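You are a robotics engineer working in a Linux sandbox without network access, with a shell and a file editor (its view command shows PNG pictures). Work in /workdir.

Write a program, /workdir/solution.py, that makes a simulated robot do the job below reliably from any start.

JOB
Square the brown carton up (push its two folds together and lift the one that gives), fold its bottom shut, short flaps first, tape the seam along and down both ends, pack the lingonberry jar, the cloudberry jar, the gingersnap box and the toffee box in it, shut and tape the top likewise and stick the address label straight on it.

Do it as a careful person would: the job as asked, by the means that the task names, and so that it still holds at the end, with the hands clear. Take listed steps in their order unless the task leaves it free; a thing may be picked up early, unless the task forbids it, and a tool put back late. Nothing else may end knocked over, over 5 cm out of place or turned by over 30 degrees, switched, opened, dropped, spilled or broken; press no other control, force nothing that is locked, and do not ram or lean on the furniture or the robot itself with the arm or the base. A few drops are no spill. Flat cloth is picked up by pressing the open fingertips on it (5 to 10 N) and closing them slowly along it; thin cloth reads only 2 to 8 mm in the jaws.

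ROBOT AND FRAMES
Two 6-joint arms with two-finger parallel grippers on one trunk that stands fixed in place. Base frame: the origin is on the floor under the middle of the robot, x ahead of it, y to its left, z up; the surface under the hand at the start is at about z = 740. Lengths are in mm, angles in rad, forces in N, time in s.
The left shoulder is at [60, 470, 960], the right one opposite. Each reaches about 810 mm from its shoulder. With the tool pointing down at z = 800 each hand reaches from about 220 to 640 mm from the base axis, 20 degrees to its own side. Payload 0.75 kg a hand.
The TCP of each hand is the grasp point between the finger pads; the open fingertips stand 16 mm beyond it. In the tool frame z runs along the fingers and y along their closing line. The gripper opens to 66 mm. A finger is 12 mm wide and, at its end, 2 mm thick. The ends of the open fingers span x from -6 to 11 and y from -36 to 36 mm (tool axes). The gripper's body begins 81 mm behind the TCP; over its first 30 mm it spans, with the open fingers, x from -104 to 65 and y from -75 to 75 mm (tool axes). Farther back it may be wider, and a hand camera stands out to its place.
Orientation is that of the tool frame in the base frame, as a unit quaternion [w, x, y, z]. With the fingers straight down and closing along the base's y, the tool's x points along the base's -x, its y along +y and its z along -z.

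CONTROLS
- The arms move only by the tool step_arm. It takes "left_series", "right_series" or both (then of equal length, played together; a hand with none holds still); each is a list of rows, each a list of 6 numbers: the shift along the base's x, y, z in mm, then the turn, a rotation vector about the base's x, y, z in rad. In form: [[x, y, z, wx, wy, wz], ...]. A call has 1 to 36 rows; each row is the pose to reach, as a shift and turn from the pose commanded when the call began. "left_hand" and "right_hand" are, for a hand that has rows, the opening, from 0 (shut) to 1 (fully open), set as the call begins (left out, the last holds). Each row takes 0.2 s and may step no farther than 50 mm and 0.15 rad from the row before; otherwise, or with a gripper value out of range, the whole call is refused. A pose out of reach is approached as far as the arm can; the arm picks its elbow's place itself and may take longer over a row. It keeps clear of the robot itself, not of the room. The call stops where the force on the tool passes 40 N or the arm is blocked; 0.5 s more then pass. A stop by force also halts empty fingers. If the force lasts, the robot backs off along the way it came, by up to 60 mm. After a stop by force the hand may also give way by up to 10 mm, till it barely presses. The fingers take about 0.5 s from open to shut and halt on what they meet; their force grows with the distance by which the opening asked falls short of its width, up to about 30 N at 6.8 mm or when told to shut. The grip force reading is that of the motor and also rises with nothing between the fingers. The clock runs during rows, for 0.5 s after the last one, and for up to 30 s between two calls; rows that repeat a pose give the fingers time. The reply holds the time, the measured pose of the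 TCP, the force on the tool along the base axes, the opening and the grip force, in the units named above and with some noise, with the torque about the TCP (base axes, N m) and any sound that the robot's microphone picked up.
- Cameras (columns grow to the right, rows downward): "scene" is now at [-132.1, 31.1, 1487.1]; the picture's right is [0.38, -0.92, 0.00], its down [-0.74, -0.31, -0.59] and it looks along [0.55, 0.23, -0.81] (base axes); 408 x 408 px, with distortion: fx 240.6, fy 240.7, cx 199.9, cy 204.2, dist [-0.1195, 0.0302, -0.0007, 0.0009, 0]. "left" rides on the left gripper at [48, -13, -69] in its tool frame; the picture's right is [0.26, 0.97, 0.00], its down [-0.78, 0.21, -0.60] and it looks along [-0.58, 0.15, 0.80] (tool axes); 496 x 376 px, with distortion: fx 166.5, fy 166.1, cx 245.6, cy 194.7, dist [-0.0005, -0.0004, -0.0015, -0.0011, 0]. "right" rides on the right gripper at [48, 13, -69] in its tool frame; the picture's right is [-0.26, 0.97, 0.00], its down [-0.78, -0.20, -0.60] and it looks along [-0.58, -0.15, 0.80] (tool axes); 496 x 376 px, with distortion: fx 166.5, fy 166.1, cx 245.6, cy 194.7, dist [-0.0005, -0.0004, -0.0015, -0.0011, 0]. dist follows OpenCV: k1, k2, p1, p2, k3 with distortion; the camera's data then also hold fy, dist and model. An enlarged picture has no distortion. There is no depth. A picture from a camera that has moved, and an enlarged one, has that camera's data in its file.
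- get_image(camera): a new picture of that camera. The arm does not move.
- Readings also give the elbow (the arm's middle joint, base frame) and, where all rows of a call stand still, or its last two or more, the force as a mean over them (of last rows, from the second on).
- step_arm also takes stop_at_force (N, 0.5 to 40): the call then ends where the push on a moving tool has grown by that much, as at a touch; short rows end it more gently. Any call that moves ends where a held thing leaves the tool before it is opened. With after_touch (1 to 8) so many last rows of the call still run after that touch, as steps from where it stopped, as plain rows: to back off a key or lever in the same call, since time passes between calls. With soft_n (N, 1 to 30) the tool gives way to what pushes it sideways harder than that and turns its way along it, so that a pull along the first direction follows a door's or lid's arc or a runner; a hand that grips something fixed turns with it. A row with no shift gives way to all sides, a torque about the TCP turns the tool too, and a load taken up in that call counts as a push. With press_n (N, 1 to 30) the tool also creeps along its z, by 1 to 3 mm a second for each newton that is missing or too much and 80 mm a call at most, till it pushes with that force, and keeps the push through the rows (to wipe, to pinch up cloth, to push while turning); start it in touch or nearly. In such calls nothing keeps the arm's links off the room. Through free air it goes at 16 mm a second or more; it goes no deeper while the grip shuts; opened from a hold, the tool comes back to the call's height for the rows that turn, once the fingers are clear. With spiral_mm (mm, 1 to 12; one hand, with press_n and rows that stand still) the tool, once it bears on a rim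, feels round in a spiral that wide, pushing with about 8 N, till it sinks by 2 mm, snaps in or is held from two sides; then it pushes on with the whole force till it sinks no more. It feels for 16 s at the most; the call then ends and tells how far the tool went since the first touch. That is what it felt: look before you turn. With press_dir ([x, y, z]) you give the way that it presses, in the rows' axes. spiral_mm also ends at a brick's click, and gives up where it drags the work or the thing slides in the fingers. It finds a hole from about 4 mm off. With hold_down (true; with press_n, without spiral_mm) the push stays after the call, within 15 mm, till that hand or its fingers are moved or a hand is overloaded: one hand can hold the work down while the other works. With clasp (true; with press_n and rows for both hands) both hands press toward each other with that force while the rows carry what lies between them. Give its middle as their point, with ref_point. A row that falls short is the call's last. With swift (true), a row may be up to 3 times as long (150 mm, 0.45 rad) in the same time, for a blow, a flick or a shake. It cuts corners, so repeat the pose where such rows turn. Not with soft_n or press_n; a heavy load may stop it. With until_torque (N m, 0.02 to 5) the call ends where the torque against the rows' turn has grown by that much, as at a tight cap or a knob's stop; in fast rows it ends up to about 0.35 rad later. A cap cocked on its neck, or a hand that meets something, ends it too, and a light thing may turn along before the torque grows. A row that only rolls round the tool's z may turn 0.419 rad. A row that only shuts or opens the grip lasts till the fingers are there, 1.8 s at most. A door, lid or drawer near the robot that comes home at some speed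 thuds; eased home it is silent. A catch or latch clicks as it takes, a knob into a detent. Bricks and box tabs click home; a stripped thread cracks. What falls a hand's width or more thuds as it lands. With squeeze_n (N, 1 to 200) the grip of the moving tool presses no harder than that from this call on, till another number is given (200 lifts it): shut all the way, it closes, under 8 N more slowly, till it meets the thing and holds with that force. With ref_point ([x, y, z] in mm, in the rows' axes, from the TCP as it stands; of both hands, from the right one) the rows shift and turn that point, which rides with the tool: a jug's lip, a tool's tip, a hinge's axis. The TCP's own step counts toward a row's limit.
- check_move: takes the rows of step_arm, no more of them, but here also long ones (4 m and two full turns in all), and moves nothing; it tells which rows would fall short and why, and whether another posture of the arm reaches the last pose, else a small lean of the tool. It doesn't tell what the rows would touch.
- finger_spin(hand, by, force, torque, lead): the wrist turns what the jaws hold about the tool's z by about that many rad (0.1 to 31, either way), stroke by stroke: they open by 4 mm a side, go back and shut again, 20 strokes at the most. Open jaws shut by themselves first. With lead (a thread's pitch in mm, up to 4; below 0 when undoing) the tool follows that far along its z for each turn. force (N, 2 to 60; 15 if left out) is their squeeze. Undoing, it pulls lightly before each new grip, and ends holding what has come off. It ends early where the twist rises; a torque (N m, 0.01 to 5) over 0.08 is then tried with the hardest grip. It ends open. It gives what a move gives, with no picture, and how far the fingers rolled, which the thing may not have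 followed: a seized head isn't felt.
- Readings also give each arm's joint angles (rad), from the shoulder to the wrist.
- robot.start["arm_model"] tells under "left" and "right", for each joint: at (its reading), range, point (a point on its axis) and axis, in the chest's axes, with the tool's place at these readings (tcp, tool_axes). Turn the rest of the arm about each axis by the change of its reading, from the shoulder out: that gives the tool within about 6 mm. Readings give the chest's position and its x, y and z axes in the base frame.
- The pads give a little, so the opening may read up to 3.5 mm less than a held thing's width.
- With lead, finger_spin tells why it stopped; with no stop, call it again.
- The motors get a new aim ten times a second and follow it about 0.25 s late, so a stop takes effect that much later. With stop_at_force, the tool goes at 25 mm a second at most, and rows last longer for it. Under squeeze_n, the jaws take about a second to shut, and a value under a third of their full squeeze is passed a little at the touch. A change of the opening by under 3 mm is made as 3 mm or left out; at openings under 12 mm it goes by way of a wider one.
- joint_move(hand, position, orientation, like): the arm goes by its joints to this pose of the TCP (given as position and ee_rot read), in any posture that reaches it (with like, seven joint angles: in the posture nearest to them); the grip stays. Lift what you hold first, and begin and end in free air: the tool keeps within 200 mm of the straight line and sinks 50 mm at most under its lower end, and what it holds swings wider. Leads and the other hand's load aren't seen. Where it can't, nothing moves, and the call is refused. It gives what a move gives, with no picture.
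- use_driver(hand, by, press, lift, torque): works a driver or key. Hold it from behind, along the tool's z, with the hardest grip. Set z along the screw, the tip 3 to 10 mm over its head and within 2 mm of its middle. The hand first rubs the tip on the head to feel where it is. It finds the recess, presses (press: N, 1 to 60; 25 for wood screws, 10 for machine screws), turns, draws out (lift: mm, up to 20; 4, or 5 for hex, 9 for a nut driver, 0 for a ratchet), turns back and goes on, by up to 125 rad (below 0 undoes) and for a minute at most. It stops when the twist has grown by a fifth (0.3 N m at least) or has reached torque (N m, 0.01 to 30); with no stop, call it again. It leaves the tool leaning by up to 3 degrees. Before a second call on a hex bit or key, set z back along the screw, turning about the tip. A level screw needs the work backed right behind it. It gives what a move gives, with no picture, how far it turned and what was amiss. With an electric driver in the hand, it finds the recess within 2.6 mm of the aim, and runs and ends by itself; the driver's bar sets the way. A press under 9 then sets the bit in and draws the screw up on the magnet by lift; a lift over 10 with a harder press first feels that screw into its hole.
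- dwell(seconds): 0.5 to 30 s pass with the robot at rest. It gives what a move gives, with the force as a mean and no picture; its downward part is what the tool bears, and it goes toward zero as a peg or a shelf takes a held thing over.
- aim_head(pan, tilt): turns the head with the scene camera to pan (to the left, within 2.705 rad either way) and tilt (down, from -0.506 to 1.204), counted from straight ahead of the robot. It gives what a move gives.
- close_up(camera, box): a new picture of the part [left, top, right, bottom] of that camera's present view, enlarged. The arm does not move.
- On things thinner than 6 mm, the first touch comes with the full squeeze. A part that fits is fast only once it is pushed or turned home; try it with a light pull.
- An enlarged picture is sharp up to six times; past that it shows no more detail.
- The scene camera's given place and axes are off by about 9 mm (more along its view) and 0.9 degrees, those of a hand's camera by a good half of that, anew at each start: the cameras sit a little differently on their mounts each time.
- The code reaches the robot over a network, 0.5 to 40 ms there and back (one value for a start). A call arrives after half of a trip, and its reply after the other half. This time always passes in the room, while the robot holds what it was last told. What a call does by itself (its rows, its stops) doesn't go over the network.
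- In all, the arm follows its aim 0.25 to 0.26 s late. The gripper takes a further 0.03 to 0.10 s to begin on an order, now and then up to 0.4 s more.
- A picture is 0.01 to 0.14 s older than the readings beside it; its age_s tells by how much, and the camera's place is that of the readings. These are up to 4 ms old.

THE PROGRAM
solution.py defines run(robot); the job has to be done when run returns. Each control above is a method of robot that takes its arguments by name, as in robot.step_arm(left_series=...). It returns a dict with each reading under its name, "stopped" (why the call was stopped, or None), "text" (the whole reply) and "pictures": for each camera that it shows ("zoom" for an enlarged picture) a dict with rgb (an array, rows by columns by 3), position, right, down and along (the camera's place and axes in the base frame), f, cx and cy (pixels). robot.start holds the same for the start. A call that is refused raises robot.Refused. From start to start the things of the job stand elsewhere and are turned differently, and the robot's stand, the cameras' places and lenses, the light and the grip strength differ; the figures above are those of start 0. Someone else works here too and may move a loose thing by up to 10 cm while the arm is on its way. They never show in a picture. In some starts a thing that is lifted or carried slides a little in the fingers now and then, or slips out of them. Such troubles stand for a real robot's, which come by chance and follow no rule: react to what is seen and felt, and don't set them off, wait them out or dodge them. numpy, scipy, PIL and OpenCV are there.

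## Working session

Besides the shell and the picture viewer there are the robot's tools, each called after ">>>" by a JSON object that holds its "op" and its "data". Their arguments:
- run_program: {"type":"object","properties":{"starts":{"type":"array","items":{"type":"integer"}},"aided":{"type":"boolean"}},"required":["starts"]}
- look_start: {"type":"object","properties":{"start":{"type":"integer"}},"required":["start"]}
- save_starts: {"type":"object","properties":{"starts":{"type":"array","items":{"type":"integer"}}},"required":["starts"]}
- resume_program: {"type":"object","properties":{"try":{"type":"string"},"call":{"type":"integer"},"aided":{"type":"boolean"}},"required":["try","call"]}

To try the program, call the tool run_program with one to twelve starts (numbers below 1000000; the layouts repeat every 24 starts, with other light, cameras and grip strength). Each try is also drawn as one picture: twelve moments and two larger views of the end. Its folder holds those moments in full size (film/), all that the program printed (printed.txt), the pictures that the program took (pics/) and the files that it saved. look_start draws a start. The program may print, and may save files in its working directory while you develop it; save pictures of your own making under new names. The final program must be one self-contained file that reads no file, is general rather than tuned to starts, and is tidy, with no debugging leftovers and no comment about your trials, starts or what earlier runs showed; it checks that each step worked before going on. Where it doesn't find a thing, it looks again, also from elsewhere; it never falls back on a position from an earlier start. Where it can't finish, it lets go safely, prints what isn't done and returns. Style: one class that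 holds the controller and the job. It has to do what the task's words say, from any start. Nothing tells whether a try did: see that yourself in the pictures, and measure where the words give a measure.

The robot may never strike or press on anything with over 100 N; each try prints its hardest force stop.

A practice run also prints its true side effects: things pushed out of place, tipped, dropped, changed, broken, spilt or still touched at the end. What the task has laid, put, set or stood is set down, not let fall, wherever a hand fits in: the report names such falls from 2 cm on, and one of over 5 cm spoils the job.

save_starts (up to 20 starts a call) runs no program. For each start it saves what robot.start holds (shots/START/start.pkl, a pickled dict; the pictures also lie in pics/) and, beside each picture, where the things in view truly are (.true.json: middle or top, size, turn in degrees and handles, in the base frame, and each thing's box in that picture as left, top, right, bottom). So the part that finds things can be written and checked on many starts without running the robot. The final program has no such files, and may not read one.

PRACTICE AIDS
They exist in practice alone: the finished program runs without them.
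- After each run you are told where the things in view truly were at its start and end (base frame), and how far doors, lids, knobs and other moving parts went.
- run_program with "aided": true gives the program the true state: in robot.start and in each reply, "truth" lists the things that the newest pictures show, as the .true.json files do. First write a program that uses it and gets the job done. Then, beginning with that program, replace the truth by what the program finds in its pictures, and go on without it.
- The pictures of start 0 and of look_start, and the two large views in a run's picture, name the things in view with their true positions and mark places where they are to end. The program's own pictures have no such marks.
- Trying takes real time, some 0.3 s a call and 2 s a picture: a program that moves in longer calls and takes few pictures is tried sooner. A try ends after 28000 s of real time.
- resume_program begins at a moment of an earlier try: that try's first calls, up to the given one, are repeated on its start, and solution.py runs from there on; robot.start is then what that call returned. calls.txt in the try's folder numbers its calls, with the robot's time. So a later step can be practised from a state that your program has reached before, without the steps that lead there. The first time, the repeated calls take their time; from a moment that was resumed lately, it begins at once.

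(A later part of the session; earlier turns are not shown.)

```bash
cd /workdir/dev; sed -n 255,288p c4_shape.py; cat pk.py; cat wt.py
```

```text
        beginnings = [key for key, room in rooms.items() if room >= min(max(rooms.values()), 6)]
        for dip, (hand, side), (lean, way), skew in itertools.product((50, 40), beginnings, ((90, -1), (80, 1), (90, 1), (80, -1)), (0, 12, -12)):
            other, k = OTHER[hand], 1 - side
            if top == UPRIGHT:
                hold = within(carton['floor'], reaching(vec(0, -26 * side, top - 19), tool(90 * way * side, lean), (5, 0, TIP)))
            else:
                hold = within(panels[SIDES[k], 'upper'], (vec(0, 0, 18), rz(-90 * k) @ facing(other, lean - 22 + 10 * way)))
            path = self.long_flap_path(carton, hand, side, skew, dip, 62) if top == UPRIGHT else self.astride_path(carton, hand, side, skew, dip)
            yield (hand, side, skew, dip), {hand: path, other: [raised(hold, 85), hold]}

    def splay_ways(self, carton):
        """Each hand bends one long flap out of the way."""
        return tuple(self.ways_of_each(carton, {h: [(way * SIDE[h], s, d) for d in (50, 60) for s in (25, 12, 0, -12)] for h in HANDS},
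                                       lambda h, *key: [self.at_long_flap(h, carton['top'], a, 55, *key, True) for a in (20, -30, -70, -110)])
                     for way in (1, -1))

    def first_end_ways(self, carton, grasp):
        top = carton['top']
        for lean in (-65, -55, -45):
            gun = [self.at_seam(grasp, top, *p) for p in ((FIRST, lean, 25), (FIRST, lean), (124, lean), (95, -10), (25, -5))]
            for hold in ((-12, 0, 0, 45), (-12, 0, 0, 37), (-12, 0, 15, 37)):
                yield (lean, hold), on_floor(carton, [{'left': self.on_top(top, 0, *hold), 'right': g} for g in gun])

    def last_end_way(self, carton, grasp, avoid, beat=-np.inf):
        """The room, the gun's lean and tilt, and the left hand's hold for the left end, where the arms cross.
        The more level the gun, the less does the roller's push pry the jaws open."""
        top, walls, gun = carton['top'], carton_boxes(carton), placed(grasp, GUN)
        holds = list(itertools.product((10, -30), (0, 35), (-10, 15, -30, 35, -50), (45, 55, 35, 65)))
        best = (beat, None, None, None)
        for lean, tilt in ((78, 0), (78, 14), (78, 26), (72, 26)):
            path = [self.at_seam(grasp, top, *p, tilt=tilt) for p in ((-125, lean, 12), (-134, lean, -5), (LAST, lean))] + [self.cutting(grasp, top)]
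            right, room = inverse('right', *map(np.array, zip(*[within(carton['floor'], p) for p in path])), TAPING['right'])
            room = min(room.min() - 10, self.clearance('right', right, avoid, walls, 22, gun).min() + 10)
            if room > best[0] and best[0] < 15:
from wt import *
import os,time
for i in map(int,sys.argv[1:]):
    b=world(i); f='/tmp/wp%d.pkl'%i
    if not os.path.exists(f): pickle.dump(b.working_place(UPRIGHT),open(f,'wb'))
    r,c=pickle.load(open(f,'rb')); b.set_carton({**c,'upper':SPLAYED})
    out='%d wp %.0f %s %.0f |'%(i,r,c['floor'][0][:2],yaw_of(c['floor']))
    for name in ITEMS:
        room,(dip,frame),paths,_=b.packing_way(name); t=b.things[name]
        rr=b.item_room('right',name,t,[dip])[0]
        out+=' %s %s pk %.0f/%d R %.0f'%(name[:1],t[0][:2].astype(int),room,dip,rr)
        if rr<5:
            pr,place,dips=b.passing_place(name,dip); out+=' L %.0f'%b.item_room('left',name,t,dips)[0]
            out+=' pass %.0f %s'%(pr,place and place[0][:2].astype(int))
        out+=' |'
        b.set_thing(name,(frame[0],rz(yaw_of(frame))))
    print(out,flush=True)
"""truth worlds for offline planning"""
import runpy,sys,json,pickle,glob,subprocess
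import numpy as np
src=''.join(open(f).read() for f in sorted(glob.glob('/workdir/dev/c[0-9]*.py')))
import re
exec(compile(src,'src','exec'))
np.set_printoptions(precision=1, suppress=True, linewidth=170)
Off=type('Off',tuple(globals()[c] for c in re.findall(r'^class (\w+):',src,re.M)[::-1]),{})
LEAF={0:(175,116,318,117),1:(241,96,385,83),2:(185,92,325,71),3:(218,71,362,50),4:(215,94,357,80),5:(216,85,357,86),6:(218,64,358,80),7:(234,104,378,84),8:(233,55,372,90),9:(215,87,357,89),10:(210,107,348,81),11:(184,105,322,122),12:(172,100,307,128),13:(255,103,395,77),14:(176,52,318,75),15:(217,113,355,96),16:(253,88,394,98),17:(215,107,355,103),18:(162,81,302,63),19:(166,85,306,104),20:(230,78,370,80),21:(250,52,395,53),22:(235,82,376,101),23:(172,65,312,78)}
def truth(i):
    th={}
    for c in('scene','left','right'):
        for t in json.load(open(f'/workdir/shots/{i}/pics/000_{c}.true.json'))['things']: th[t['name'].replace('brown carton ','').replace('brown ','')]=t
    f=glob.glob(f'/workdir/runs/*_start{96+i}/survey.pkl')
    if f: th.update(pickle.load(open(f[0],'rb'))['truth'])
    return th
def world(i):
    T=truth(i); b=Off(); b.world={}; b.things={}; b.wood={}; b.grasp=None; b.opening=dict.fromkeys(HANDS,66.); b.held={h:[] for h in HANDS}; b.T=T
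    fr=lambda t:(vec(*t['centre']),rz(t['yaw']))
    b.set_thing('board',fr(T['preserve board']))
    for k in ITEMS: b.set_thing(k,fr(T[k]))
    l=T['address label']; b.set_thing('label',fr(l))
    c=T.get('carton') or {'centre':[T['inside top']['centre'][0]+45,T['inside top']['centre'][1],742],'yaw':T['inside top']['yaw']}; b.c0=c
    g=T.get('blue tape gun') or {'centre':[c['centre'][0]+25,c['centre'][1]-365,769],'yaw':5}; b.gun=fr(g); b.set_thing('gun',b.gun)
    if i in LEAF:
        u=LEAF[i]; p,q=vec(900-3*u[1],700-3*u[0],TABLE),vec(900-3*u[3],700-3*u[2],TABLE)
    else: p,q=vec(c['centre'][0]+235,c['centre'][1]+170,TABLE),vec(c['centre'][0]+235,c['centre'][1]-250,TABLE)
    b.world['leaflet']=placed(((p+q)/2,rz(bearing(q-p))@rx(-15)),[block((-215,0,0),(215,20,280))])
    return b
def diag(b,paths,touch=None,openings={},held={},without=()):
    out=[]; tr={}
    for h,poses in subdivide(paths,30,.17).items():
        o=[inverse(h,*poses,bd) for bd in(1,-1)]; k=int(o[1][1].min()-4>o[0][1].min()); q,room=o[k]; tr[h]=q; j=room.argmin()
        s='%s%s room %.0f@%d/%d q%s'%(h[0],'+-'[k],room.min(),j,len(room),np.degrees(q[j]).round().astype(int))
        for n,bx in [('body',b.BODY),('table',[])]+[(n,v) for n,v in b.world.items() if n not in without]:
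            c=b.clearance(h,q,bx,[] if touch is not None else None,openings.get(h),held.get(h))
            t=b.clearance(h,q,[],[] if touch is not None else None,openings.get(h),held.get(h))
            if c.min()<20 and (n=='table' or c.min()<t.min()): s+=' %s %.0f@%d'%(n[:6],c.min(),c.argmin())
        if touch: c=b.clearance(h,q,[],touch,openings.get(h),held.get(h)); s+=' touch %.0f@%d'%(c.min(),c.argmin())
        out.append(s)
    if len(tr)==2:
        c=[b.clearance('left',[tr['left'][k]],[],b.arm_boxes('right',tr['right'][k],openings.get('right'),held.get('right')),openings.get('left'),[])[0] for k in range(len(tr['left']))]
        out.append('arms %.0f@%d'%(min(c),np.argmin(c)))
    return ' | '.join(out)
```

```bash
cd /workdir/dev; cat c5_job.py
```

```text
class Job:
    # ------------------------------------------------------- what steps share

    def pick(self, what, ways, grips, touch=(), without=(), **options):
        """The way with the most room for a step: its key, its paths and the postures in which it begins."""
        grips = grips if isinstance(grips, dict) else dict.fromkeys(HANDS, grips)
        room, key, paths, tracks = self.choose(ways, self.obstacles('carton', *without), list(touch), openings=grips, **options)
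        if room < -8:
            raise Failed(f'there is no room to {what}')
        return key, paths, {h: t[0] for h, t in tracks.items()}

    def begin(self, starts, opening):
        """Bring hands to where a step begins; a hand that has no part in it waits aside."""
        self.park(*[h for h in HANDS if h not in starts])
        self.travel(starts, opening if isinstance(opening, dict) else dict.fromkeys(starts, opening))

    def go_to_carton(self, starts, opening):
        self.begin(starts, opening)
        self.confirm_carton()

    def leave_carton(self, expected, *others):
        self.set_carton(expected)
        self.park(*HANDS)
        self.see_carton(*others)

    def work(self, poses, **options):
        """Follow poses that are given in the carton's floor frame."""
        self.follow(on_floor(self.carton, poses), **options)

    def press(self, poses, stride, **options):
        """The same where the hands may be held up; says whether they may still press harder."""
        went = self.play(self.trace(on_floor(self.carton, poses), stride), **options)
        return went and max(np.linalg.norm(self.reading[h + '_ft_force']) for h in poses[0]) < 31

    def rise(self, hands, by, stride=12):
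        self.follow({h: [raised(self.aimed(h), by)] for h in hands}, stride=stride)

    def reach_across(self):
        return np.linalg.norm(np.subtract(*[position + axes @ TOE for position, axes in map(self.pose, HANDS)]))

    def come_down(self, hand, name, pose):
        """Lower the open hand round a thing, looking on the way whether it is still there; gives the pose reached."""
        shift = self.confirm(name, hand)
        self.follow({hand: [raised((pose[0] + shift, pose[1]), 36)]})
        self.settle(hand, within=2.5)
        pose = pose[0] + self.confirm(name, hand, shift), pose[1]
        self.follow({hand: [raised(pose, 33), pose]}, stride=8)
        if self.lag(hand)[2] < -12:
            raise Failed(f'the hand has come down on the {name}')
        return pose

    def touch_down(self, poses):
        """Lower the hands to about these poses, till they bear on something; gives how far each then is above its pose."""
        def pressing(hand):
            return vec(-self.lag(hand)[2] / 3.5, self.reading[hand + '_ft_force'][2] / 9)

        self.work([lifted(poses, 22)])
        self.work([lifted(poses, 7)], stride=4, rest=1)
        free, loose = {h: pressing(h) for h in poses}, list(poses)
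        for height in np.arange(5, -18, -2):
            self.work([{h: raised(poses[h], height) for h in loose}], rest=1)
            loose = [h for h in loose if (pressing(h) - free[h]).max() < 1]
            if not loose:
                return {h: self.pose(h)[0][2] - TABLE - poses[h][0][2] for h in poses}
        raise Failed('a hand finds nothing to bear on')

    # ---------------------------------------------------------- squaring it up

    def squaring(self):
        """Where the flat carton is to be squared up, and how far it is shoved meanwhile."""
        if 'flat' not in self.places:
            self.places['flat'] = self.squaring_place(self.carton)[1]
        if self.places['flat'] is None:
            raise Failed('there is no room to square the carton up')
        return self.places['flat']

    def drag(self):
        goal = self.squaring()[0]
        _, paths, starts = self.pick('drag the carton', self.drag_ways(self.carton, goal), 66)
        self.go_to_carton(starts, 66)
        level = self.touch_down({h: relative(self.carton['floor'], path[1]) for h, path in paths.items()})
        self.follow({h: [raised(pose, level[h] - 1.5) for pose in path[2:]] for h, path in paths.items()}, stride=7, press_n=8, press_dir=[0, 0, -1])
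        self.rise(paths, 65)
        for hand in paths:
            self.take_in(hand, 1.0)
        self.leave_carton(goal, self.carton)

    def square_up(self):
        before, lean = self.carton, self.carton['lean']
        shove = self.squaring()[1] if lean < FLAT else 0
        keys, paths, starts = self.pick('square the carton up', self.square_ways(self.carton, shove), 0)
        self.go_to_carton(starts, 0)
        if lean >= FLAT:
            self.touch_down({'left': raised(relative(self.carton['floor'], paths['left'][1]), -1)})
            self.follow({'right': paths['right'][1:2]})
        elif self.lift_fold(shove, keys, (7.8, 6.5, 9.0)[self.tries['square_up', None] % 3 - 1]):
            lean = 60
        else:
            return self.leave_carton(before, *leaning(before))
        self.bend_over(shove, keys, lean)
        self.leave_carton(squared(before, shove), *leaning(before))

    def lift_fold(self, shove, keys, height):
        """Push the flat carton's folds together, the right one at this height, and lift it; says whether it came up."""
        def at(lean, squeeze, sink=2.5):
            return {h: raised(self.at_fold(h, lean, squeeze, shove, *keys[h]), level[h] - sink * (h == 'left')) for h in HANDS}

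        level = dict.fromkeys(HANDS, 0.0)
        level = self.touch_down({h: raised(pose, -(pose[0] + pose[1] @ HEEL)[2]) for h, pose in at(2, -12).items()})
        lean = math.degrees((height - 2) / 140)
        self.work([at(lean, -12)], stride=1)
        self.settle('right', within=0.7)
        pressed, flat = 0.0, None
        for squeeze in range(5, 56, 3):
            gentle = self.press([at(lean + 0.24 * max(0.0, pressed - 5), squeeze)], 4, rest=1)
            pressed = self.reach_across() - 340 + squeeze
            if pressed > 8:
                flat = flat or self.reach_across()
                if self.reach_across() < flat - 3:
                    break
                if pressed > 40 or not gentle:
                    self.call('dwell', seconds=3)
                    break
        self.press([at(22, 0.7 * squeeze), at(35, 0.35 * squeeze)], 6)
        if self.has_opened():
            self.work([at(48, 4), at(60, 2, 0)], stride=6)
            return True
        if self.reach_across() > 334:
            self.press([at(22, 0.4 * squeeze), at(4, 0.4 * squeeze), at(4, -14)], 6)
        else:
            self.rise(['right'], 30)
            self.work([at(45, -12)], stride=6)
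        self.rise(HANDS, 60)
        return False

    def bend_over(self, shove, keys, lean):
        """Take the carton well past square, so that it is about square when it has sprung back."""
        def at(*leans):
            return [{h: self.at_fold(h, a, 2 * (a < 85), shove, *keys[h]) for h in HANDS} for a in leans]

        self.work(at(*[a for a in (20, 35, 48, 60, 70, 80, 88, 95, 102, 110, 120) if a > min(lean, 119)]), stride=6)
        for lean in (130, 138, 146):
            if not self.press(at(lean), 6):
                break
        self.work(at(lean - 12, 110, 100, 89), stride=8)
        self.work([{h: (p + vec(SIDE[h] * 14, 0, 6), r) for h, (p, r) in at(88)[0].items()}])

    # ------------------------------------------------------ carrying the carton

    def workplace(self):
        """The carton as it is to stand while its next end is shut."""
        top = UPRIGHT if BOTTOM_UP in self.taped else BOTTOM_UP
        if top not in self.places:
            self.places[top] = self.working_place(top)[1]
        if self.places[top] is None:
            raise Failed('there is no room to work on the carton')
        return self.places[top]

    def stand_up(self):
        """One carry toward the workplace: straight there, or first to where the carton can be turned, or up on its end."""
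        before, goal = self.carton, self.workplace()
        if before['top'] is None:
            place = self.turning_place(before, goal['top'])[1] if self.tries['stand_up', None] % 3 else before
            if place is not before and place is not None:
                return self.lay_down(place)
            if min(self.carrying_room(before, goal), self.room_for(self.pinch_ways(before, goal), 30, 0)) < 6:
                goal = self.standing_place(before, goal['top'])[1]
        if goal is None:
            raise Failed('there is no room to stand the carton up')
        _, paths, starts = self.pick('carry the carton', self.pinch_ways(before, goal), 30)
        (hand, path), = paths.items()
        self.go_to_carton(starts, 30)
        self.settle(hand)
        self.follow({hand: path[1:2]}, stride=8)
        self.grip({hand: 0})
        self.follow({hand: path[2:-2]}, stride=15)
        self.follow({hand: path[-2:-1]}, stride=4)
        self.grip({hand: 30})
        self.follow({hand: path[-1:]}, stride=12)
        self.leave_carton({**goal, 'upper': before['upper'].copy()}, before)

    def roll_over(self):
        goal = self.lying_place(self.carton)[1]
        if goal is None:
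            raise Failed('there is no room to turn the carton over')
        self.lay_down(goal)

    def lay_down(self, goal):
        """Take the carton between both hands to where it is to lie."""
        before, grips = self.carton, {'left': 0, 'right': 36}
        _, paths, starts = self.pick('clasp the carton', self.clasp_ways(before, goal), grips, kink=0.4)
        self.go_to_carton(starts, grips)
        self.follow({h: p[1:2] for h, p in paths.items()})
        self.settle(*HANDS)
        self.follow({h: p[2:3] for h, p in paths.items()}, stride=4)
        axis, shift, clasped = before['floor'][1][:, 0], dict.fromkeys(HANDS, 0.0), self.reach_across()
        for k in (2, *range(2, len(paths['left']) - 2)):
            if k == 2:
                force = (7.0 if before['top'] is None else 11.0) / (1 + (not self.push))
                self.bear({h: -SIDE[h] * force * axis for h in HANDS})
                clasped = self.reach_across()
            axis, lags = unit(self.pose('right')[0] - self.pose('left')[0]), {h: self.lag(h) - shift[h] for h in HANDS}
            shift = {h: shift[h] + 0.6 * (lags[h] - axis * (axis @ (lags[h] - lags[OTHER[h]])) / 2) for h in HANDS}
            self.follow({h: [(p[k][0] + shift[h], p[k][1])] for h, p in paths.items()}, stride=8, swing=0.06)
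            self.note_clasp(paths, k)
            if self.reach_across() < clasped - 8:
                break
        self.bear(dict.fromkeys(HANDS))
        across = unit(self.pose('right')[0] - self.pose('left')[0])
        self.follow({h: [(self.aimed(h)[0] + SIDE[h] * 22 * across, self.aimed(h)[1])] for h in HANDS}, stride=6)
        self.rise(HANDS, 50)
        self.leave_carton({**goal, 'lean': before['lean']}, before)

    # ---------------------------------------------------------------- the flaps

    def with_flaps(self, angle, *which):
        return {**self.carton, 'upper': np.where(np.isin(np.arange(4), which), angle, self.carton['upper'])}

    def fold_short_flaps(self):
        def at(*angles):
            return [{h: self.at_short_flap(h, top, a, *keys[h]) for h in HANDS} for a in angles]

        top = self.carton['top']
        keys, _, starts = self.pick('fold the short flaps', self.short_flap_ways(self.carton), 66)
        self.go_to_carton(starts, 66)
        self.work(at(-25))
        self.work(at(*range(-15, 121, 15)), stride=10)
        self.work(at(135, 145, 155, 163) if top == BOTTOM_UP else at(135, 144), stride=4)
        self.call('dwell', seconds=4)
        self.work(at(125, 105, 80, 50), stride=12)
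        self.rise(HANDS, 50)
        self.leave_carton(self.with_flaps(90 if top == BOTTOM_UP else 80, 1, 3))

    def fold_long_flaps(self):
        empty = self.carton['top'] == BOTTOM_UP
        (first, side, *_), paths, starts = self.pick('fold a long flap', self.first_flap_ways(self.carton), 50, carton_boxes(self.carton, *SIDES))
        second = OTHER[first]
        self.go_to_carton(starts, {first: ASTRIDE * empty, second: 30 if empty else 66})
        self.follow({h: p[1:2] for h, p in paths.items()}, stride=10)
        if empty:
            self.grip({second: 0})
        self.follow({first: paths[first][2:]}, stride=8)
        self.bear({first: -22 * UP})
        if empty:
            self.grip({second: 30})
        self.follow({second: paths[second][:1]}, stride=12)
        self.set_carton(self.with_flaps(90, 1 + side))
        _, path, starts = self.pick('fold the other long flap', self.long_flap_ways(self.carton, second, -side), 0,
                                    self.arm_boxes(first, self.aim[first]), enough=10)
        paths.update(path)
        self.travel(starts, {second: 0})
        self.follow({second: paths[second][1:]}, stride=8)
        self.bear({second: -13 * UP})
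        self.bear(dict.fromkeys(HANDS))
        self.follow({h: [p[-1], p[-2], p[-4], raised(p[-5], 10), raised(p[-5], 50)] for h, p in paths.items()}, stride=12)
        self.leave_carton(self.with_flaps(48, 0, 2))

    def splay(self):
        def at(*angles):
            return [{h: self.at_long_flap(h, UPRIGHT, a, 55, *keys[h], True) for h in HANDS} for a in angles]

        keys, _, starts = self.pick('bend the long flaps out', self.splay_ways(self.carton), 0)
        self.go_to_carton(starts, 0)
        self.work(at(20, *range(0, -111, -22)), stride=8)
        self.call('dwell', seconds=4)
        self.work(at(-85, -60, -35), stride=10)
        self.rise(HANDS, 60)
        self.leave_carton(self.with_flaps(SPLAYED[0], 0, 2))

    # ------------------------------------------------------------------- taping

    def take_gun(self):
        self.see('gun')
        _, paths, starts = self.pick('take the tape gun', self.gun_ways(self.things['gun']), 45, without=('gun',), bends={'right': 1}, enough=5)
        self.begin(starts, 45)
        path = paths['right']
        self.come_down('right', 'gun', path[1])
        self.grip({'right': 0}, 5)
        if abs(self.width('right') - HANDLE) > 4:
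            raise Failed('the hand has not got the tape gun by its handle')
        self.places.setdefault('gun', self.things['gun'])
        self.follow({'right': path[2:-1]}, stride=10, swing=0.06)
        del self.world['gun']
        self.set_grasp(GUN_GRASP)
        self.opening['right'] = HANDLE
        self.follow({'right': path[-1:]}, stride=12)

    def put_gun_back(self):
        """It is laid down the way it was taken up, so that its nose is on the table before the hand gets steep."""
        self.see_grasp()
        grasp = self.grasp
        self.set_grasp(None)
        ways = ((key, {'right': paths['right'][::-1]}) for key, paths in self.gun_ways(self.places['gun'], grasp))
        key, _, starts = self.pick('put the tape gun back', ways, 45, bends={'right': 1}, enough=5)
        self.set_grasp(grasp)
        self.travel(starts, pace=0.6)
        self.see_grasp()
        path = dict(self.gun_ways(self.places['gun'], self.grasp))[key]['right'][::-1]
        self.follow({'right': path[1:2]}, stride=10)
        self.set_grasp(None)
        self.set_thing('gun', self.places['gun'])
        self.follow({'right': path[2:-1]}, stride=8, swing=0.06)
        self.grip({'right': 45}, 4)
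        self.follow({'right': path[-1:]}, stride=12)
        self.park('right')
        self.see('gun')

    def roller(self):
        """The roller's middle in the carton's floor frame, as the arm's readings have it."""
        return relative(self.carton['floor'], within(within(self.pose('right'), self.grasp), (ROLLER, np.eye(3))))[0]

    def guide(self, *stations, force=0.0, **options):
        """Take the roller through stations (way, lean, off), pressing it on with about this force, and keep it to the seam.
        Pressed on, the gun swivels in the jaws till the roller lies flat, which then runs in line with the TCP."""
        poses = [self.at_seam(self.grasp, self.carton['top'], *s, self.steer, self.tilt) for s in stations]
        normal = outline(self.carton['top'], stations[-1][0])[1]
        self.push['right'] = self.grasp[0] + self.grasp[1] @ ROLLER, -force * normal @ poses[-1][1]
        self.work([{'right': pose} for pose in poses], **options)
        stray = relative(self.carton['floor'], self.pose('right'))[0][1] - poses[-1][0][1] + self.steer if force > 6 else self.roller()[1]
        self.steer = np.clip(self.steer - 0.8 * stray, -12, 12)
        if self.width('right') < HANDLE - 8:
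            raise Failed('the tape gun has slipped out')

    def stick(self, way, lean, most=25.0):
        """Press the roller on till the tape is heard to take, or with the most force; gives the force."""
        self.guide((way, lean, 8), stride=10, rest=1)
        self.guide((way, lean, 0), stride=3, rest=1)
        for force in np.arange(2.5, most + 0.1, 2.5):
            self.guide((way, lean, 0), force=force, rest=2)
            if 'rip' in self.heard():
                break
        return force

    def roll_on(self, force, *stations):
        """Roll the tape on through stations (way, lean), pressing harder where it isn't heard to run."""
        silent = 0
        for station in stations:
            self.guide((*station, 0), force=force, stride=6)
            silent = 0 if 'rip' in self.heard() else silent + 1
            if silent > 1:
                raise Failed('the tape does not run')
            force += 4 * silent
        return force

    def hold_down(self, hold, clear):
        top = self.carton['top']
        self.travel({'left': self.posture('left', within(self.carton['floor'], self.on_top(top, clear + 20, *hold)))}, {'left': 66})
        self.work([{'left': self.on_top(top, z, *hold)} for z in (clear, -5)], stride=9)
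        self.bear({'left': -20 * UP})

    def let_go(self):
        self.bear({'left': None})
        self.rise(['left'], 40, 9)
        self.set_carton(self.with_flaps(90, *range(4)))
        self.park('left')

    def tape(self):
        """One strip: up the right end, along the seam and down the left end, while the left hand holds the carton."""
        before, top, shut = self.carton, self.carton['top'], self.with_flaps(90, *range(4))
        self.take_gun()
        self.see_grasp()
        (lean, hold), _, starts = self.pick('tape the right end', self.first_end_ways(shut, self.grasp), {'left': 66, 'right': HANDLE},
                                            carton_boxes(shut), bends=TAPING)
        self.travel({'right': starts['right']}, pace=0.6)
        self.confirm_carton()
        self.hold_down(hold, 45)
        self.see_grasp(True)
        self.steer = self.tilt = 0.0
        self.guide((FIRST - 12, lean, 0), force=self.stick(FIRST, lean) + 2, stride=6)
        self.guide((FIRST - 14, lean, 8), (112, lean, 14), stride=6)
        self.stick(130, lean)
        self.guide((128, lean, 12), (110, 0.7 * lean, 16), (92, -10, 16), stride=8)
        force = self.roll_on(self.stick(92, -10) + 5, (68, -5), (44, 0), (20, 0))
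        self.let_go()
        self.roll_on(force, (-3, 5), (-26, 10), (-49, 10), (-72, 10), (-95, 10))
        _, lean, self.tilt, hold = self.last_end_way(self.carton, self.grasp, self.obstacles('carton'))
        self.steer = 0.0
        self.guide((-95, 15, 11), (-111, 35, 12), (-125, lean, 12), (-134, lean, 12), stride=7)
        self.hold_down(hold, 10)
        self.see_grasp()
        self.roll_on(self.stick(-134, lean, 15) + 2.5, (-151, lean), (LAST, lean))
        self.guide((LAST, lean, 16), stride=5)
        self.let_go()
        self.work([{'right': self.cutting(self.grasp, top)}], stride=10)
        self.put_gun_back()
        self.see_carton(before)
        if self.is_taped():
            self.taped.add(top)

    # ------------------------------------------------------------------ packing

    def take_item(self, hand, name, dips):
        room, dip, paths, tracks = self.item_room(hand, name, self.things[name], dips)
        if room < -8:
            raise Failed(f'there is no room to take the {name}')
        self.begin({hand: tracks[hand][0]}, min(66, SIZES[name][1] + 16))
        on = self.come_down(hand, name, paths[hand][1])
        above = raised(on, 75)
        self.grip({hand: 0}, 6, squeeze_n=200 if 'jar' in name else 9)
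        if not self.has_item(hand, name):
            raise Failed(f'the hand has not got the {name}')
        self.opening[hand] = SIZES[name][1]
        del self.world[name]
        self.load[hand] = name, self.things[name], [above, on]
        self.held[hand] = placed(relative(self.item_grasp(name, dip), (np.zeros(3), np.eye(3))), [block(-SIZES[name] / 2, SIZES[name] / 2)])
        self.follow({hand: [above]}, stride=10)

    def has_item(self, hand, name):
        return -(12 if 'jar' in name else 6) < self.width(hand) - SIZES[name][1] < 4

    def set_item(self, hand, name, frame, path):
        self.travel({hand: inverse(hand, *path[0], 1)[0]}, pace=0.8)
        if not self.has_item(hand, name):
            raise Failed(f'the {name} has slipped out')
        self.follow({hand: path[1:-1] + [raised(path[-1], 12)]}, stride=12)
        self.settle(hand)
        self.follow({hand: path[-1:]}, stride=4)
        self.grip({hand: SIZES[name][1] + 10}, 4, squeeze_n=200)
        self.held[hand], self.load[hand] = [], None
        self.follow({hand: path[-2::-1]}, stride=10)
        self.set_thing(name, (frame[0], rz(yaw_of(frame))))
        self.note_set(hand, name)
        self.park(hand)

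    def pack(self):
        """Put the next item in, or pass it on to where the right hand can take it."""
        name = ITEMS[len(self.packed)]
        self.see(name)
        room, (dip, frame), paths, _ = self.packing_way(name)
        if self.item_room('right', name, self.things[name], [dip])[0] < 5 - 5 * (self.tries['pack', name] > 1):
            _, place, dips = self.passing_place(name, dip)
            if place is None:
                raise Failed(f'there is no room to pass the {name} on')
            _, dip, paths, _ = self.item_room('left', name, place, dips)
            self.take_item('left', name, [dip])
            self.set_item('left', name, place, paths['left'])
        else:
            self.take_item('right', name, [dip])
            self.set_item('right', name, frame, paths['right'])
            self.packed.append(name)
        self.see_carton()
        if len(self.packed) == len(ITEMS):
            self.world = {k: v for k, v in self.world.items() if k not in ITEMS}

    # ---------------------------------------------------------------- labelling

    def label(self):
        self.see('label')
        key, paths, starts = self.pick('take the label', self.peel_ways(self.things['label']), 20,
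                                       self.world['label'] + self.world['carton'], ('label',))
        path = paths['left']
        self.begin(starts, 20)
        self.confirm('label')
        self.follow({'left': path[1:2]})
        self.settle('left')
        self.follow({'left': path[2:3]}, stride=6)
        self.grip({'left': 0}, 5)
        self.follow({'left': path[3:]}, stride=6)
        self.lay_label(key)
        self.labelled = self.find_label()

    def lay_label(self, key):
        """The label's free end is laid on first, and held by the right hand while the left one lets go."""
        def on(x, z=0.0):
            return {'right': raised(self.on_label(x, y, skew, dip), z)}

        y, free, slope = LABEL_PLACE, LABEL[1] - LABEL_PINCH, 33 - key[1]
        skew, dip = self.pick('wipe the label', self.wipe_ways(y), 44, carton_boxes(self.carton))[0]
        self.travel({'left': self.posture('left', within(self.carton['floor'], self.over_top(key, y, 95, 0, 20)))}, pace=0.6)
        self.settle('left')
        for angles in ((38, 32), (26, 20), (14, 8, 2)):
            self.work([{'left': self.over_top(key, y, free * sin(a), np.interp(a, (5, 30), (slope, 0)), free * (1 - cos(a)) - 2)} for a in angles], stride=5)
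        self.travel({'right': self.posture('right', within(self.carton['floor'], on(30, 40)['right']))}, {'right': 44})
        self.work([on(30, 2), on(30, -7)], stride=6)
        self.grip({'left': 13})
        self.work([{'left': self.over_top(key, y, height, slope, x)} for height, x in ((3, -28), (12, -60), (50, -70))], stride=5)
        self.work([on(30, 12)])
        self.park('left')
        for x in range(48, -49, -16):
            self.work([on(x, 10), on(x, -2)], stride=6)
            self.bear({'right': -10 * UP})
            self.push.clear()
            self.work([on(x, 10)], stride=6)
        self.work([on(-48, 22), on(50, 22)], grips={'right': 6})
        self.work([on(50, -4), on(-52, -4), on(-52, 30)], stride=6)
        self.leave_carton(self.carton)

    # ------------------------------------------------------------------ the job

    def init_job(self):
        self.carton, self.places, self.load = None, {}, dict.fromkeys(HANDS)
        self.taped, self.packed, self.labelled = set(), [], False
        self.steer = self.tilt = 0.0
        self.tries = collections.Counter()

    def astray(self, place, step):
        """Whether the carton is too far from a place; the more often it was taken there, the less exact it has to be."""
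        off, tries = relative(self.carton['floor'], place['floor']), self.tries[step, self.carton['top']]
        return tries < 4 and (np.linalg.norm(off[0]) > 14 + 7 * tries or abs(yaw_of(off)) > 5 + 2 * tries)

    def next_step(self):
        """What the carton, as it was last seen, needs next."""
        top, lean, flaps = (self.carton[k] for k in ('top', 'lean', 'upper'))
        if top is None:
            if lean < FLAT and self.astray(self.squaring()[0], 'drag'):
                return self.drag
            return self.square_up if lean < 74 else self.stand_up
        if top in self.taped:
            return self.roll_over if top == BOTTOM_UP else self.label
        if not self.packed and np.abs(flaps).max() < 25 and self.astray(self.workplace(), 'stand_up'):
            return self.stand_up
        if top == UPRIGHT and len(self.packed) < len(ITEMS):
            return self.splay if max(flaps[::2]) > -35 and not self.packed else self.pack
        if min(flaps[::2]) > 25:
            return self.tape
        return self.fold_short_flaps if min(flaps[1::2]) < 62 else self.fold_long_flaps

    def let_everything_go(self):
        """After a mishap: put down what the hands carry, take them off the carton and bring them aside."""
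        self.push.clear()
        if self.grasp is not None and self.width('right') < HANDLE - 8:
            self.set_grasp(None)
        for hand in HANDS:
            if self.load[hand] and not self.has_item(hand, self.load[hand][0]):
                self.held[hand], self.load[hand] = [], None
            if not self.held[hand]:
                self.grip({hand: np.clip(self.width(hand) + 16, 30, 66)}, squeeze_n=200)
        for hand in HANDS:
            with contextlib.suppress(Failed):
                self.rise([hand], 30)
                self.rise([hand], 50)
        self.park(*[h for h in HANDS if not self.held[h]])
        if self.grasp is not None:
            self.put_gun_back()
        for hand in HANDS:
            if self.load[hand]:
                self.set_item(hand, *self.load[hand])

    def do_job(self):
        mishaps = 0
        while not self.labelled:
            try:
                step = self.next_step()
                key = step.__name__, ITEMS[len(self.packed)] if step == self.pack else self.carton['top']
                self.tries[key] += 1
                if self.tries[key] > 6:
                    break
                step()
            except Failed as mishap:
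                print(f'Mishap: {mishap}.')
                mishaps += 1
                self.let_everything_go()
                if mishaps > 10:
                    break
                self.take_stock()

    def undone(self):
        steps = {'square the carton up': self.taped or (self.carton and self.carton['lean'] > 74), 'shut and tape the bottom': BOTTOM_UP in self.taped,
                 **{f'pack the {name}': name in self.packed for name in ITEMS},
                 'shut and tape the top': UPRIGHT in self.taped, 'stick the label on': self.labelled}
        return [step for step, done in steps.items() if not done]

    def run(self):
        try:
            self.get_ready()
            self.do_job()
        except Failed as mishap:
            print(f'Giving up: {mishap}.')
        with contextlib.suppress(Failed):
            self.park(*HANDS)
        print('Not done: ' + ', '.join(self.undone()) + '.' if self.undone() else 'The carton is packed, taped and labelled.')
```

```bash
cd /workdir/dev; cat c3_plan.py c8_look.py
```

```text
class Planner:
    BODY = [block((-300, -640, 0), (178, 640, 838))] + [block((-90, y - 110, 800), (135, y + 110, 1000)) for y in (-470, 470)]
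    PALM = [block((-38, -76, -101), (19, 76, -76)), block((-115, -22, -141), (-38, 22, -95)),
            block((19, -30, -92), (65, 30, -72)), block((-32, -38, -137), (24, 38, -101)),
            block((-28, -30, -225), (28, 30, -137))]
    PALM_SKIN = skin(PALM, 26)
    FOREARM = skin([block((-30, -32, -28), (290, 32, 28))], 45)

    # -------------------------------------------------------------- planning

    @staticmethod
    def finger_points(opening):
        """Points on the fingers, and which of them belong to the tips."""
        points = []
        for z in (16, 4, -8, -21, -34, -48, -62, -76):
            low, high = np.interp(z, (-57, 16), (-27, -2)), np.interp(z, (-57, 16), (27, 11))
            for y in (opening / 2, min(76, opening / 2 + 3 + 0.466 * (16 - z))):
                points += [(x, s * y, z) for x in (low, high) for s in (1, -1)]
        points = np.array(points)
        return points, points[:, 2] > -25

    def arm_boxes(self, hand, q, opening=None, held=None):
        elbow, _, upper, fore, _, _ = arm_frames(hand, q)
        half = (self.opening[hand] if opening is None else opening) / 2
        fingers = [block((-13, -half - 14, -10), (16, half + 14, 16)), block((-27, -half - 38, -76), (27, half + 38, -10))]
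        return (placed(forward(hand, q), self.PALM + fingers + (self.held[hand] if held is None else held))
                + placed((elbow, fore), [block((-35, -35, -32), (300, 35, 32))])
                + placed((shoulder_of(hand), upper), [block((-35, -50, 0), (80, 50, 330))]))

    def obstacles(self, *without):
        return self.BODY + [b for name, boxes in self.world.items() if name not in without for b in boxes]

    def clearance(self, hand, track, avoid, touch=None, opening=None, held=None):
        """The arm's least distance from the boxes and the table at each posture.
        With `touch`, the fingertips and what they hold may meet those boxes and the table."""
        elbow, wrist, upper, fore, _, axes = arm_frames(hand, np.asarray(track))
        ahead = np.cross(upper[..., 1], UP)
        fingers, tips = self.finger_points(self.opening[hand] if opening is None else opening)
        held = self.held[hand] if held is None else held
        ends = np.concatenate([fingers[tips]] + ([skin(held, 24)] if held else []))
        turned = np.swapaxes(axes, 1, 2)
        origin = (wrist + 200 * axes[..., 2])[:, None]
        body = origin + np.concatenate([fingers[~tips], self.PALM_SKIN]) @ turned
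        ends = origin + ends @ turned
        forearm = elbow[:, None] + self.FOREARM @ np.swapaxes(fore, 1, 2)
        strict = avoid + list(touch or ())
        least = np.min([gaps(body, strict), gaps(forearm, strict), body[..., 2].min(axis=1) - TABLE,
                        gaps(ends, avoid), np.einsum('ij,ij->i', wrist - shoulder_of(hand), ahead) - 70], axis=0)
        if hand == 'right' and self.grasp is not None:      # the gun would swivel in a steep hand
            least = np.minimum(least, 300 * (0.66 - np.abs(axes[:, 2, 2])))
        return least if touch is not None else np.minimum(least, ends[..., 2].min(axis=1) - TABLE)

    def rate(self, paths, avoid, touch=None, openings=None, held=None, beat=-np.inf, bends=None, kink=-1.0):
        """How well the hands can follow their poses: the least room (mm) to limits and obstacles, and the tracks.
        The wrists have to stay bent by `kink`."""
        openings, held, score, tracks = openings or {}, held or {}, 40.0, {}
        options = {}
        for hand, poses in subdivide(paths, 30, 0.17).items():
            options[hand] = []
            for bend in (bends[hand],) if bends else (1, -1):
                track, room = inverse(hand, *poses, bend)
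                room = room.min() - 60 * max(0.0, np.abs(np.diff(track, axis=0)).max() - 0.5) - 4 * (bend < 0)
                room = min(room, 80 * (np.abs(track[:, 4]).min() - kink))
                options[hand].append((room, bend, track))
            score = min(score, max(options[hand])[0])
        for hand, found in options.items():
            if score <= beat:
                return score, None
            tracks[hand] = max(found)[2]
            score = min(score, self.clearance(hand, tracks[hand], avoid, touch, openings.get(hand), held.get(hand)).min())
        if len(tracks) == 2 and score > beat:
            for k in np.unique(np.linspace(0, len(tracks['left']) - 1, 6).astype(int)):
                right = self.arm_boxes('right', tracks['right'][k], openings.get('right'), held.get('right'))
                score = min(score, 12 + self.clearance('left', tracks['left'][k:k + 1], [], right, openings.get('left'), []).min())
        return score, tracks

    def choose(self, variants, avoid, touch=None, enough=20.0, beat=-np.inf, **options):
        """The best of (key, paths) pairs, or the first with enough room: its room, key, paths and tracks.
        Hands that don't depend on each other come with their own (key, path) pairs; a tuple holds groups of variants."""
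        best = (beat, None, None, None)
        if isinstance(variants, tuple):
            for group in variants:
                if best[0] < enough:
                    best = max(best, self.choose(group, avoid, touch, enough, best[0], **options), key=lambda b: b[0])
            return best
        if isinstance(variants, dict):
            found = {}
            for hand, own in variants.items():
                found[hand] = self.choose(((key, {hand: path}) for key, path in own), avoid, touch, enough, beat, **options)
                if found[hand][2] is None:
                    return best
            variants = [({h: f[1] for h, f in found.items()}, {h: f[2][h] for h, f in found.items()})]
        for key, paths in variants:
            score, tracks = self.rate(paths, avoid, touch, beat=best[0] + 0.5, **options)
            if score > best[0] + 0.5:
                best = (score, key, paths, tracks)
                if score >= enough:
                    break
        return best

    def free_way(self, hand, goal, avoid, opening):
        """Postures from the arm's present one to `goal` between which it is clear of everything."""
        for options in ((28, 1.5, 0), (16, 1.5, 0), (22, 4, 250), (12, 8, 400), (6, 14, 800)):
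            way = self.search_way(hand, goal, avoid, opening, *options)
            if way is not None:
                return way
        raise Failed(f'the {hand} arm finds no free way')

    def search_way(self, hand, goal, avoid, opening, margin, give, tries):
        start = self.aim[hand]
        ends = self.clearance(hand, [start, goal], avoid, opening=opening)
        ends = np.minimum(np.maximum(ends - give, np.minimum(ends - 1.5, 1)), margin)
        tips = forward(hand, np.array([start, goal]))[0]

        def clear(a, b):
            way = np.linspace(a, b, 2 + int(np.abs((b - a) * (1.3, 1.3, 1, 0.5, 0.6, 0.4)).sum() / 0.04))
            away = np.linalg.norm(forward(hand, way)[0][:, None] - tips, axis=2)
            need = np.minimum((ends + np.maximum(away - 15, 0) * margin / 200).min(axis=1), margin)
            for part in (slice(None, None, 5), slice(None)):
                if (self.clearance(hand, way[part], avoid, opening=opening) < need[part]).any():
                    return False
            return True

        def exits(q):
            """Postures just above or behind one."""
            pose, found = forward(hand, q), [q]
            for up, back in ((50, 0), (0, 60), (60, 60), (130, 0), (130, 90), (220, 40)):
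                near, room = inverse(hand, *raised(backed(pose, back), up), np.sign(q[4]))
                if room > 0 and np.abs(near - q).max() < 1.2:
                    found.append(near)
            found += [q + vec(0, -lift, 0, 0, 0, 0) for lift in (0.2, 0.45, 0.8) if q[1] - lift > -1.2]
            return [e for e in found if e is q or clear(q, e)]

        def length(way):
            return np.abs(np.diff(way, axis=0) * (1.3, 1.3, 1, 0.5, 0.6, 0.5)).max(axis=1).sum() + 0.03 * len(way)

        def nearest(tree, q):
            return tree[np.argmin(np.linalg.norm((np.array([branch[-1] for branch in tree]) - q) * (1.3, 1.3, 1, 0.5, 0.6, 0.4), axis=1))]

        if clear(start, goal):
            return [goal]
        first, last = exits(start), exits(goal)
        for way in sorted(([start, a, b, goal] for a in first for b in last), key=length):
            if clear(way[1], way[2]):
                return way[1:]
        random = np.random.default_rng(tries)
        trees = [[start, q] for q in first], [[goal, q] for q in last]
        for attempt in range(tries):
            own, other = trees[attempt % 2], trees[1 - attempt % 2]
            target = (start + goal) / 2 + vec(0, -0.35, -0.2, 0, 0, 0) + random.normal(size=6) * (0.5, 0.35, 0.45, 1, 0.9, 0.6)
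            target = np.clip(target, JOINT_RANGE[:, 0] + 0.2, JOINT_RANGE[:, 1] - 0.2)
            branch = nearest(own, target)
            q = branch[-1] + (target - branch[-1]) * min(1, 0.6 / length([branch[-1], target]))
            if clear(branch[-1], q):
                own.append(branch + [q])
                if clear(q, nearest(other, q)[-1]):
                    way = (own[-1] + nearest(other, q)[::-1])[::1 - 2 * (attempt % 2)]
                    kept = [0]
                    while kept[-1] < len(way) - 1:
                        kept.append(next(k for k in range(len(way) - 1, 0, -1) if k == kept[-1] + 1 or clear(way[kept[-1]], way[k])))
                    return [way[k] for k in kept[1:]]
        return None

    def sweep(self, hand, way, pace):
        """A track through postures, easing in and out."""
        way = np.array([self.aim[hand], *way])
        fine = np.concatenate([way[:1]] + [np.linspace(a, b, 25)[1:] for a, b in zip(way, way[1:])])
        p, r = forward(hand, fine)
        steps = np.max([np.linalg.norm(np.diff(p, axis=0), axis=1) / 42, np.abs(np.diff(fine, axis=0)).max(axis=1) / 0.14,
                        np.linalg.norm(turn_of(r[1:] @ np.swapaxes(r[:-1], 1, 2)), axis=1) / 0.125], axis=0)
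        rows = np.r_[0, np.cumsum(steps + 1e-6)] / pace
        marks = np.r_[np.linspace(0, rows[-1], math.ceil(rows[-1]) + 1)[1:-1], rows[-1] - min(0.3, rows[-1] / 3), rows[-1]]
        return list(np.column_stack([np.interp(marks, rows, fine[:, j]) for j in range(6)]))

    def travel(self, goals, grips=None, pace=1.0, without=()):
        """Go to joint angles through free air, both arms at once where they keep clear of each other."""
        grips, avoid = grips or {}, self.obstacles(*without)
        widths = {**self.opening, **grips}
        if len(goals) == 2:
            tracks = {h: self.sweep(h, self.free_way(h, q, avoid, widths[h]), pace) for h, q in goals.items()}
            pairs = [[t[min(k, len(t) - 1)] for t in (tracks['left'], tracks['right'])]
                     for k in range(max(len(t) for t in tracks.values()))]
            apart = [self.clearance('left', [a], self.arm_boxes('right', b), opening=66)[0] for a, b in pairs]
            bent = all(np.abs(np.array(t)[:, 4]).min() > 0.1 for t in tracks.values())
            if bent and min(apart) >= min(25, apart[0] - 2, apart[-1] - 2) and self.play(tracks, grips):
                return self.arrive(*goals)
        for hand in sorted(goals, key=lambda h: SIDE[h] * forward(h, goals[h])[0][1]):
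            others = avoid + self.arm_boxes(OTHER[hand], self.aim[OTHER[hand]])
            for _ in range(3):
                track = self.sweep(hand, self.free_way(hand, goals[hand], others, widths[hand]), pace)
                if self.swing(hand, track, {hand: grips[hand]} if hand in grips else None):
                    break
                self.resync(hand)
            else:
                raise Failed(f'the {hand} arm does not get through')
            self.arrive(hand)

    def swing(self, hand, track, grips):
        for straight, part in itertools.groupby(track[:-1], key=lambda q: abs(q[4]) < 0.22):
            part = list(part)
            after = track[[q is part[-1] for q in track].index(True) + 1]
            if straight and after[4] * self.aim[hand][4] < 0:
                if not self.leap(hand, after):
                    return False
            elif after is not track[-1]:
                if not self.play({hand: part}, grips):
                    return False
            else:
                return self.play({hand: part + [after]}, grips)
        return self.play({hand: track[-1:]}, grips)

    def arrive(self, *hands):
        for hand in hands:
            if not self.held[hand]:
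                self.take_in(hand, 0.8 if np.linalg.norm(self.lag(hand)) > 3 else 0.25)

    def posture(self, hand, pose):
        (q, room), (flipped, other) = inverse(hand, *pose, 1), inverse(hand, *pose, -1)
        if max(room, other) < 0:
            raise Failed(f'the {hand} hand cannot reach {np.round(pose[0])}')
        return q if room > 0 else flipped

    def park(self, *hands, pace=1.0):
        goals = {h: self.posture(h, (vec(300, -520 * SIDE[h], 1090), DOWN)) for h in hands}
        goals = {h: q for h, q in goals.items() if np.abs(q - self.aim[h]).max() > 0.05}
        self.travel(goals, pace=pace)


def leaning(carton):
    """What may have become of a carton that was to be squared up."""
    return [changed(carton, lean=lean) for lean in (2, 20, 35, 50, 65, 88)]


def open_flaps(carton):
    """The upper flaps whose angles can be seen."""
    if carton['top'] is None or min(carton['upper']) > 75:
        return ()
    return (0, 2) if carton['upper'][0] > 30 else (0, 2, 1, 3)


class Checks:
    PINCH = GUN_PINCH[0], rx(90)        # the gun can slide and swivel in this plane between the jaws
    GUN_EDGES = np.concatenate([circle(40, 8.5, 24.5, 55, 60), circle(40, 8.5, 26, 37.5, 60), polyline((-153, -26, 15), (-153, -10, 15), step=2),
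                                *[polyline((-45, y, 13), (-149, y, 13), step=9) for y in (-29, -7)]])

    # ------------------------------------------------------ looking and checking

    def look(self, point, width):
        return self.prepared(self.corrected('scene', self.zoom(point, width)))

    def look_by(self, hand):
        return self.prepared(self.corrected(hand, self.picture(hand)), hand)

    def views_from_above(self, point):
        """Pictures from the hands: over a point, and then over the rest of the table."""
        spots = sorted(itertools.product((430,), range(-600, 601, 240)), key=lambda s: abs(s[1] - point[1]))
        for x, y in [(np.clip(point[0], 300, 560), point[1]), *spots]:
            hand = 'left' if y > 0 else 'right'
            with contextlib.suppress(Failed):
                pose = vec(x, y, TABLE + 260), tool(bearing(vec(x, y, 0) - shoulder_of(hand)), 80)
                self.begin({hand: self.posture(hand, pose)}, 66)
                yield self.look_by(hand)

    def set_carton(self, carton):
        self.carton = carton
        self.world['carton'] = carton_boxes(carton)

    def set_grasp(self, grasp):
        self.grasp = grasp
        self.held['right'] = [] if grasp is None else placed(grasp, GUN)

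    def see_carton(self, *others):
        """Find the carton, which is about as it is thought to be, or else as in one of the other guesses."""
        guesses, screens, best = [self.carton, *others], self.screens(), (0.37, None)
        for width, reach, swing in ((450, 40, 12), (800, 170, 40), (1300, 400, 90)):
            view, found = self.look(guesses[0]['frame'][0], width), []
            for guess in guesses:
                found.append(self.fit_carton(view, guess, reach, swing, open_flaps(guess), screens))
                if found[-1][0] > 0.5:
                    break
            score, carton = max(found, key=lambda f: f[0])
            if width > 450 or np.linalg.norm(carton['frame'][0] - guesses[0]['frame'][0]) > 70:
                score, carton = self.fit_carton(self.look(carton['frame'][0], 450), carton, 15, 5, open_flaps(carton), screens)
            self.note_carton(width, score, carton, found)
            best = max(best, (score, carton), key=lambda f: f[0])
            if best[0] > 0.46:
                break
        if best[1] is None:
            raise Failed('the carton is not to be seen')
        self.set_carton(changed(best[1], lean=max(best[1]['lean'], 1.5)))

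    def carton_fit(self, view, carton, reach, swing):
        """The score and floor frame of the carton, as far as the arms let it be seen; None if they hide it."""
        edges = carton_edges(carton)
        edges = edges[~hidden(view['position'], edges[:, :3], self.screens() + sheets(carton))]
        if len(edges) < 50:
            return None
        return self.align([(view, (moved(relative(carton['floor'], (np.zeros(3), np.eye(3))), edges), {}))], carton['floor'], reach, swing)

    def confirm_carton(self):
        """With the hands near the carton, check that it still is where it was seen."""
        view = self.look(self.carton['frame'][0], 520)
        found = self.carton_fit(view, self.carton, 6, 2)
        self.note_confirm(view, found)
        if found and found[0] < 0.3 and self.carton_fit(view, self.carton, 110, 25)[0] > found[0] + 0.1:
            raise Failed('the carton has been moved')

    def has_opened(self):
        view = self.look(self.carton['frame'][0], 450)
        scores = [(self.carton_fit(view, changed(self.carton, lean=lean), (50, 15), 10) or (0,))[0] for lean in (30, 35, 40)]
        self.note_opened(view, scores)
        return max(scores) > 0.41

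    def seek(self, view, name, frame, reach):
        """The score and frame of a thing near a frame; a jar isn't sought where the other one stands."""
        if 'jar' in name:
            twin = self.things[ITEMS[5 - ITEMS.index(name)]][0]
            lid = project(view, circle(*twin[:2], twin[2] + 33, 25)[:, :3]).clip(-2000, 2000).astype(np.int32)
            view = {**view, 'layers': {}, **{k: cv2.fillConvexPoly(view[k].copy(), lid, (0, 0, 0)) for k in ('colours', 'edges')}}
        return self.align([(view, marks_of(name))], frame, reach, 0 if 'jar' in name else min(90, 6 + reach / 3))

    def see(self, name):
        """Look for a thing where it was, then farther round, and then with the hands."""
        def views():
            for width, reach in ((260, 15), (600, 150), (1400, 600)):
                yield self.look(old[0], width + 2 * size), reach
            for view in self.views_from_above(old[0]):
                yield view, 220
            self.park(*HANDS)

        old = self.things[name]
        size = np.abs(marks_of(name)[0][:, :2]).max()
        for view, reach in views():
            middle = old[0] if reach != 220 else on_level(view, (view['cx'], view['cy']), old[0][2])[0]
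            score, frame = self.seek(view, name, (middle, old[1]), reach)
            if name in ITEMS:
                level = TABLE + 8 * (gaps(vec(*frame[0][:2], TABLE + 4)[None, None], self.world.get('board', []))[0] < 0)
                frame = on_level(view, project(view, frame[0]), level + SIZES[name][2] / 2)[0], frame[1]
            if reach > 15:
                score, frame = self.seek(view if reach == 220 else self.look(frame[0], 260 + 2 * size), name, frame, 12)
            self.note_thing(name, 'see%d' % reach, view, score, frame)
            if score > 0.45:
                return self.set_thing(name, frame)
        raise Failed(f'the {name} is not to be seen')

    def confirm(self, name, hand=None, shift=0.0):
        """With a hand near a thing, check that it still is where it was seen; gives the small shift that is left."""
        old = self.things[name]
        view = self.look_by(hand) if hand else self.look(old[0], 400)
        score, frame = self.seek(view, name, old, 10)
        self.note_thing(name, 'confirm', view, score, frame)
        if score > 0.4:
            return frame[0] - old[0]
        if hand:
            self.confirm(name)
        elif self.seek(view, name, old, 120)[0] > max(0.4, score + 0.1):
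            raise Failed(f'the {name} has been moved')
        return shift

    def see_grasp(self, from_head=False):
        """See how the tape gun lies in the hand."""
        if self.width('right') < HANDLE - 8:
            raise Failed('the tape gun has slipped out')
        gun, back = within(self.pose('right'), self.grasp), relative(self.PINCH, (np.zeros(3), np.eye(3)))
        view, edges = self.look_by('right'), moved(back, self.GUN_EDGES)
        points = moved(gun, self.GUN_EDGES)[:, :3]
        shown = (project(view, points).min(axis=1) > 5) & ((points - view['position']) @ view['along'] > 10)
        sights = [(view, (edges[shown], {}))] + ([(self.look(gun[0], 400), (edges, {}))] if from_head else [])
        for swing in (20, 50):
            score, frame = self.align(sights, within(gun, self.PINCH), (16, 10), swing)
            self.note_grasp(score, relative(self.pose('right'), within(frame, back)), view)
            if score > 0.38:
                return self.set_grasp(relative(self.pose('right'), within(frame, back)))
        return None

    def is_taped(self):
        """Whether the flaps are shut, and the tape lies along the seam and down the left end."""
        top, view = self.carton['top'], self.look(self.carton['frame'][0], 380)
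        self.note_tape(view)
        return min(self.carton['upper']) > 75

    def find_label(self):
        view = self.look(self.carton['frame'][0], 380)
        marks = rectangle(-57, -38, 57, 38, 0, 8), {'white': rectangle(-53, -34, 53, 34, 0, 20)}
        score, frame = self.align([(view, marks)], within(self.carton['floor'], (vec(0, LABEL_PLACE, UPRIGHT), np.eye(3))), 45, 30)
        self.note_label(view, score, frame)
        return score > 0.45

    def take_stock(self):
        """After a mishap: see where everything is now, and plan anew round what has moved."""
        before = {**self.things, 'carton': self.carton['floor']}
        flat = self.carton['top'] is None and not self.taped
        self.see_carton(*(leaning(self.carton) if flat else [self.with_flaps(a, 0, 2) for a in (0, 48)] + [self.with_flaps(90, *range(4))]))
        for name in ('gun', 'label', *ITEMS[len(self.packed):]):
            with contextlib.suppress(Failed):
                self.see(name)
        for name, frame in {**self.things, 'carton': self.carton['floor']}.items():
            if np.linalg.norm(frame[0] - before[name][0]) > 15:
                self.places = {k: v for k, v in self.places.items() if k == 'gun' or (k != 'flat' and name == 'carton')}
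```

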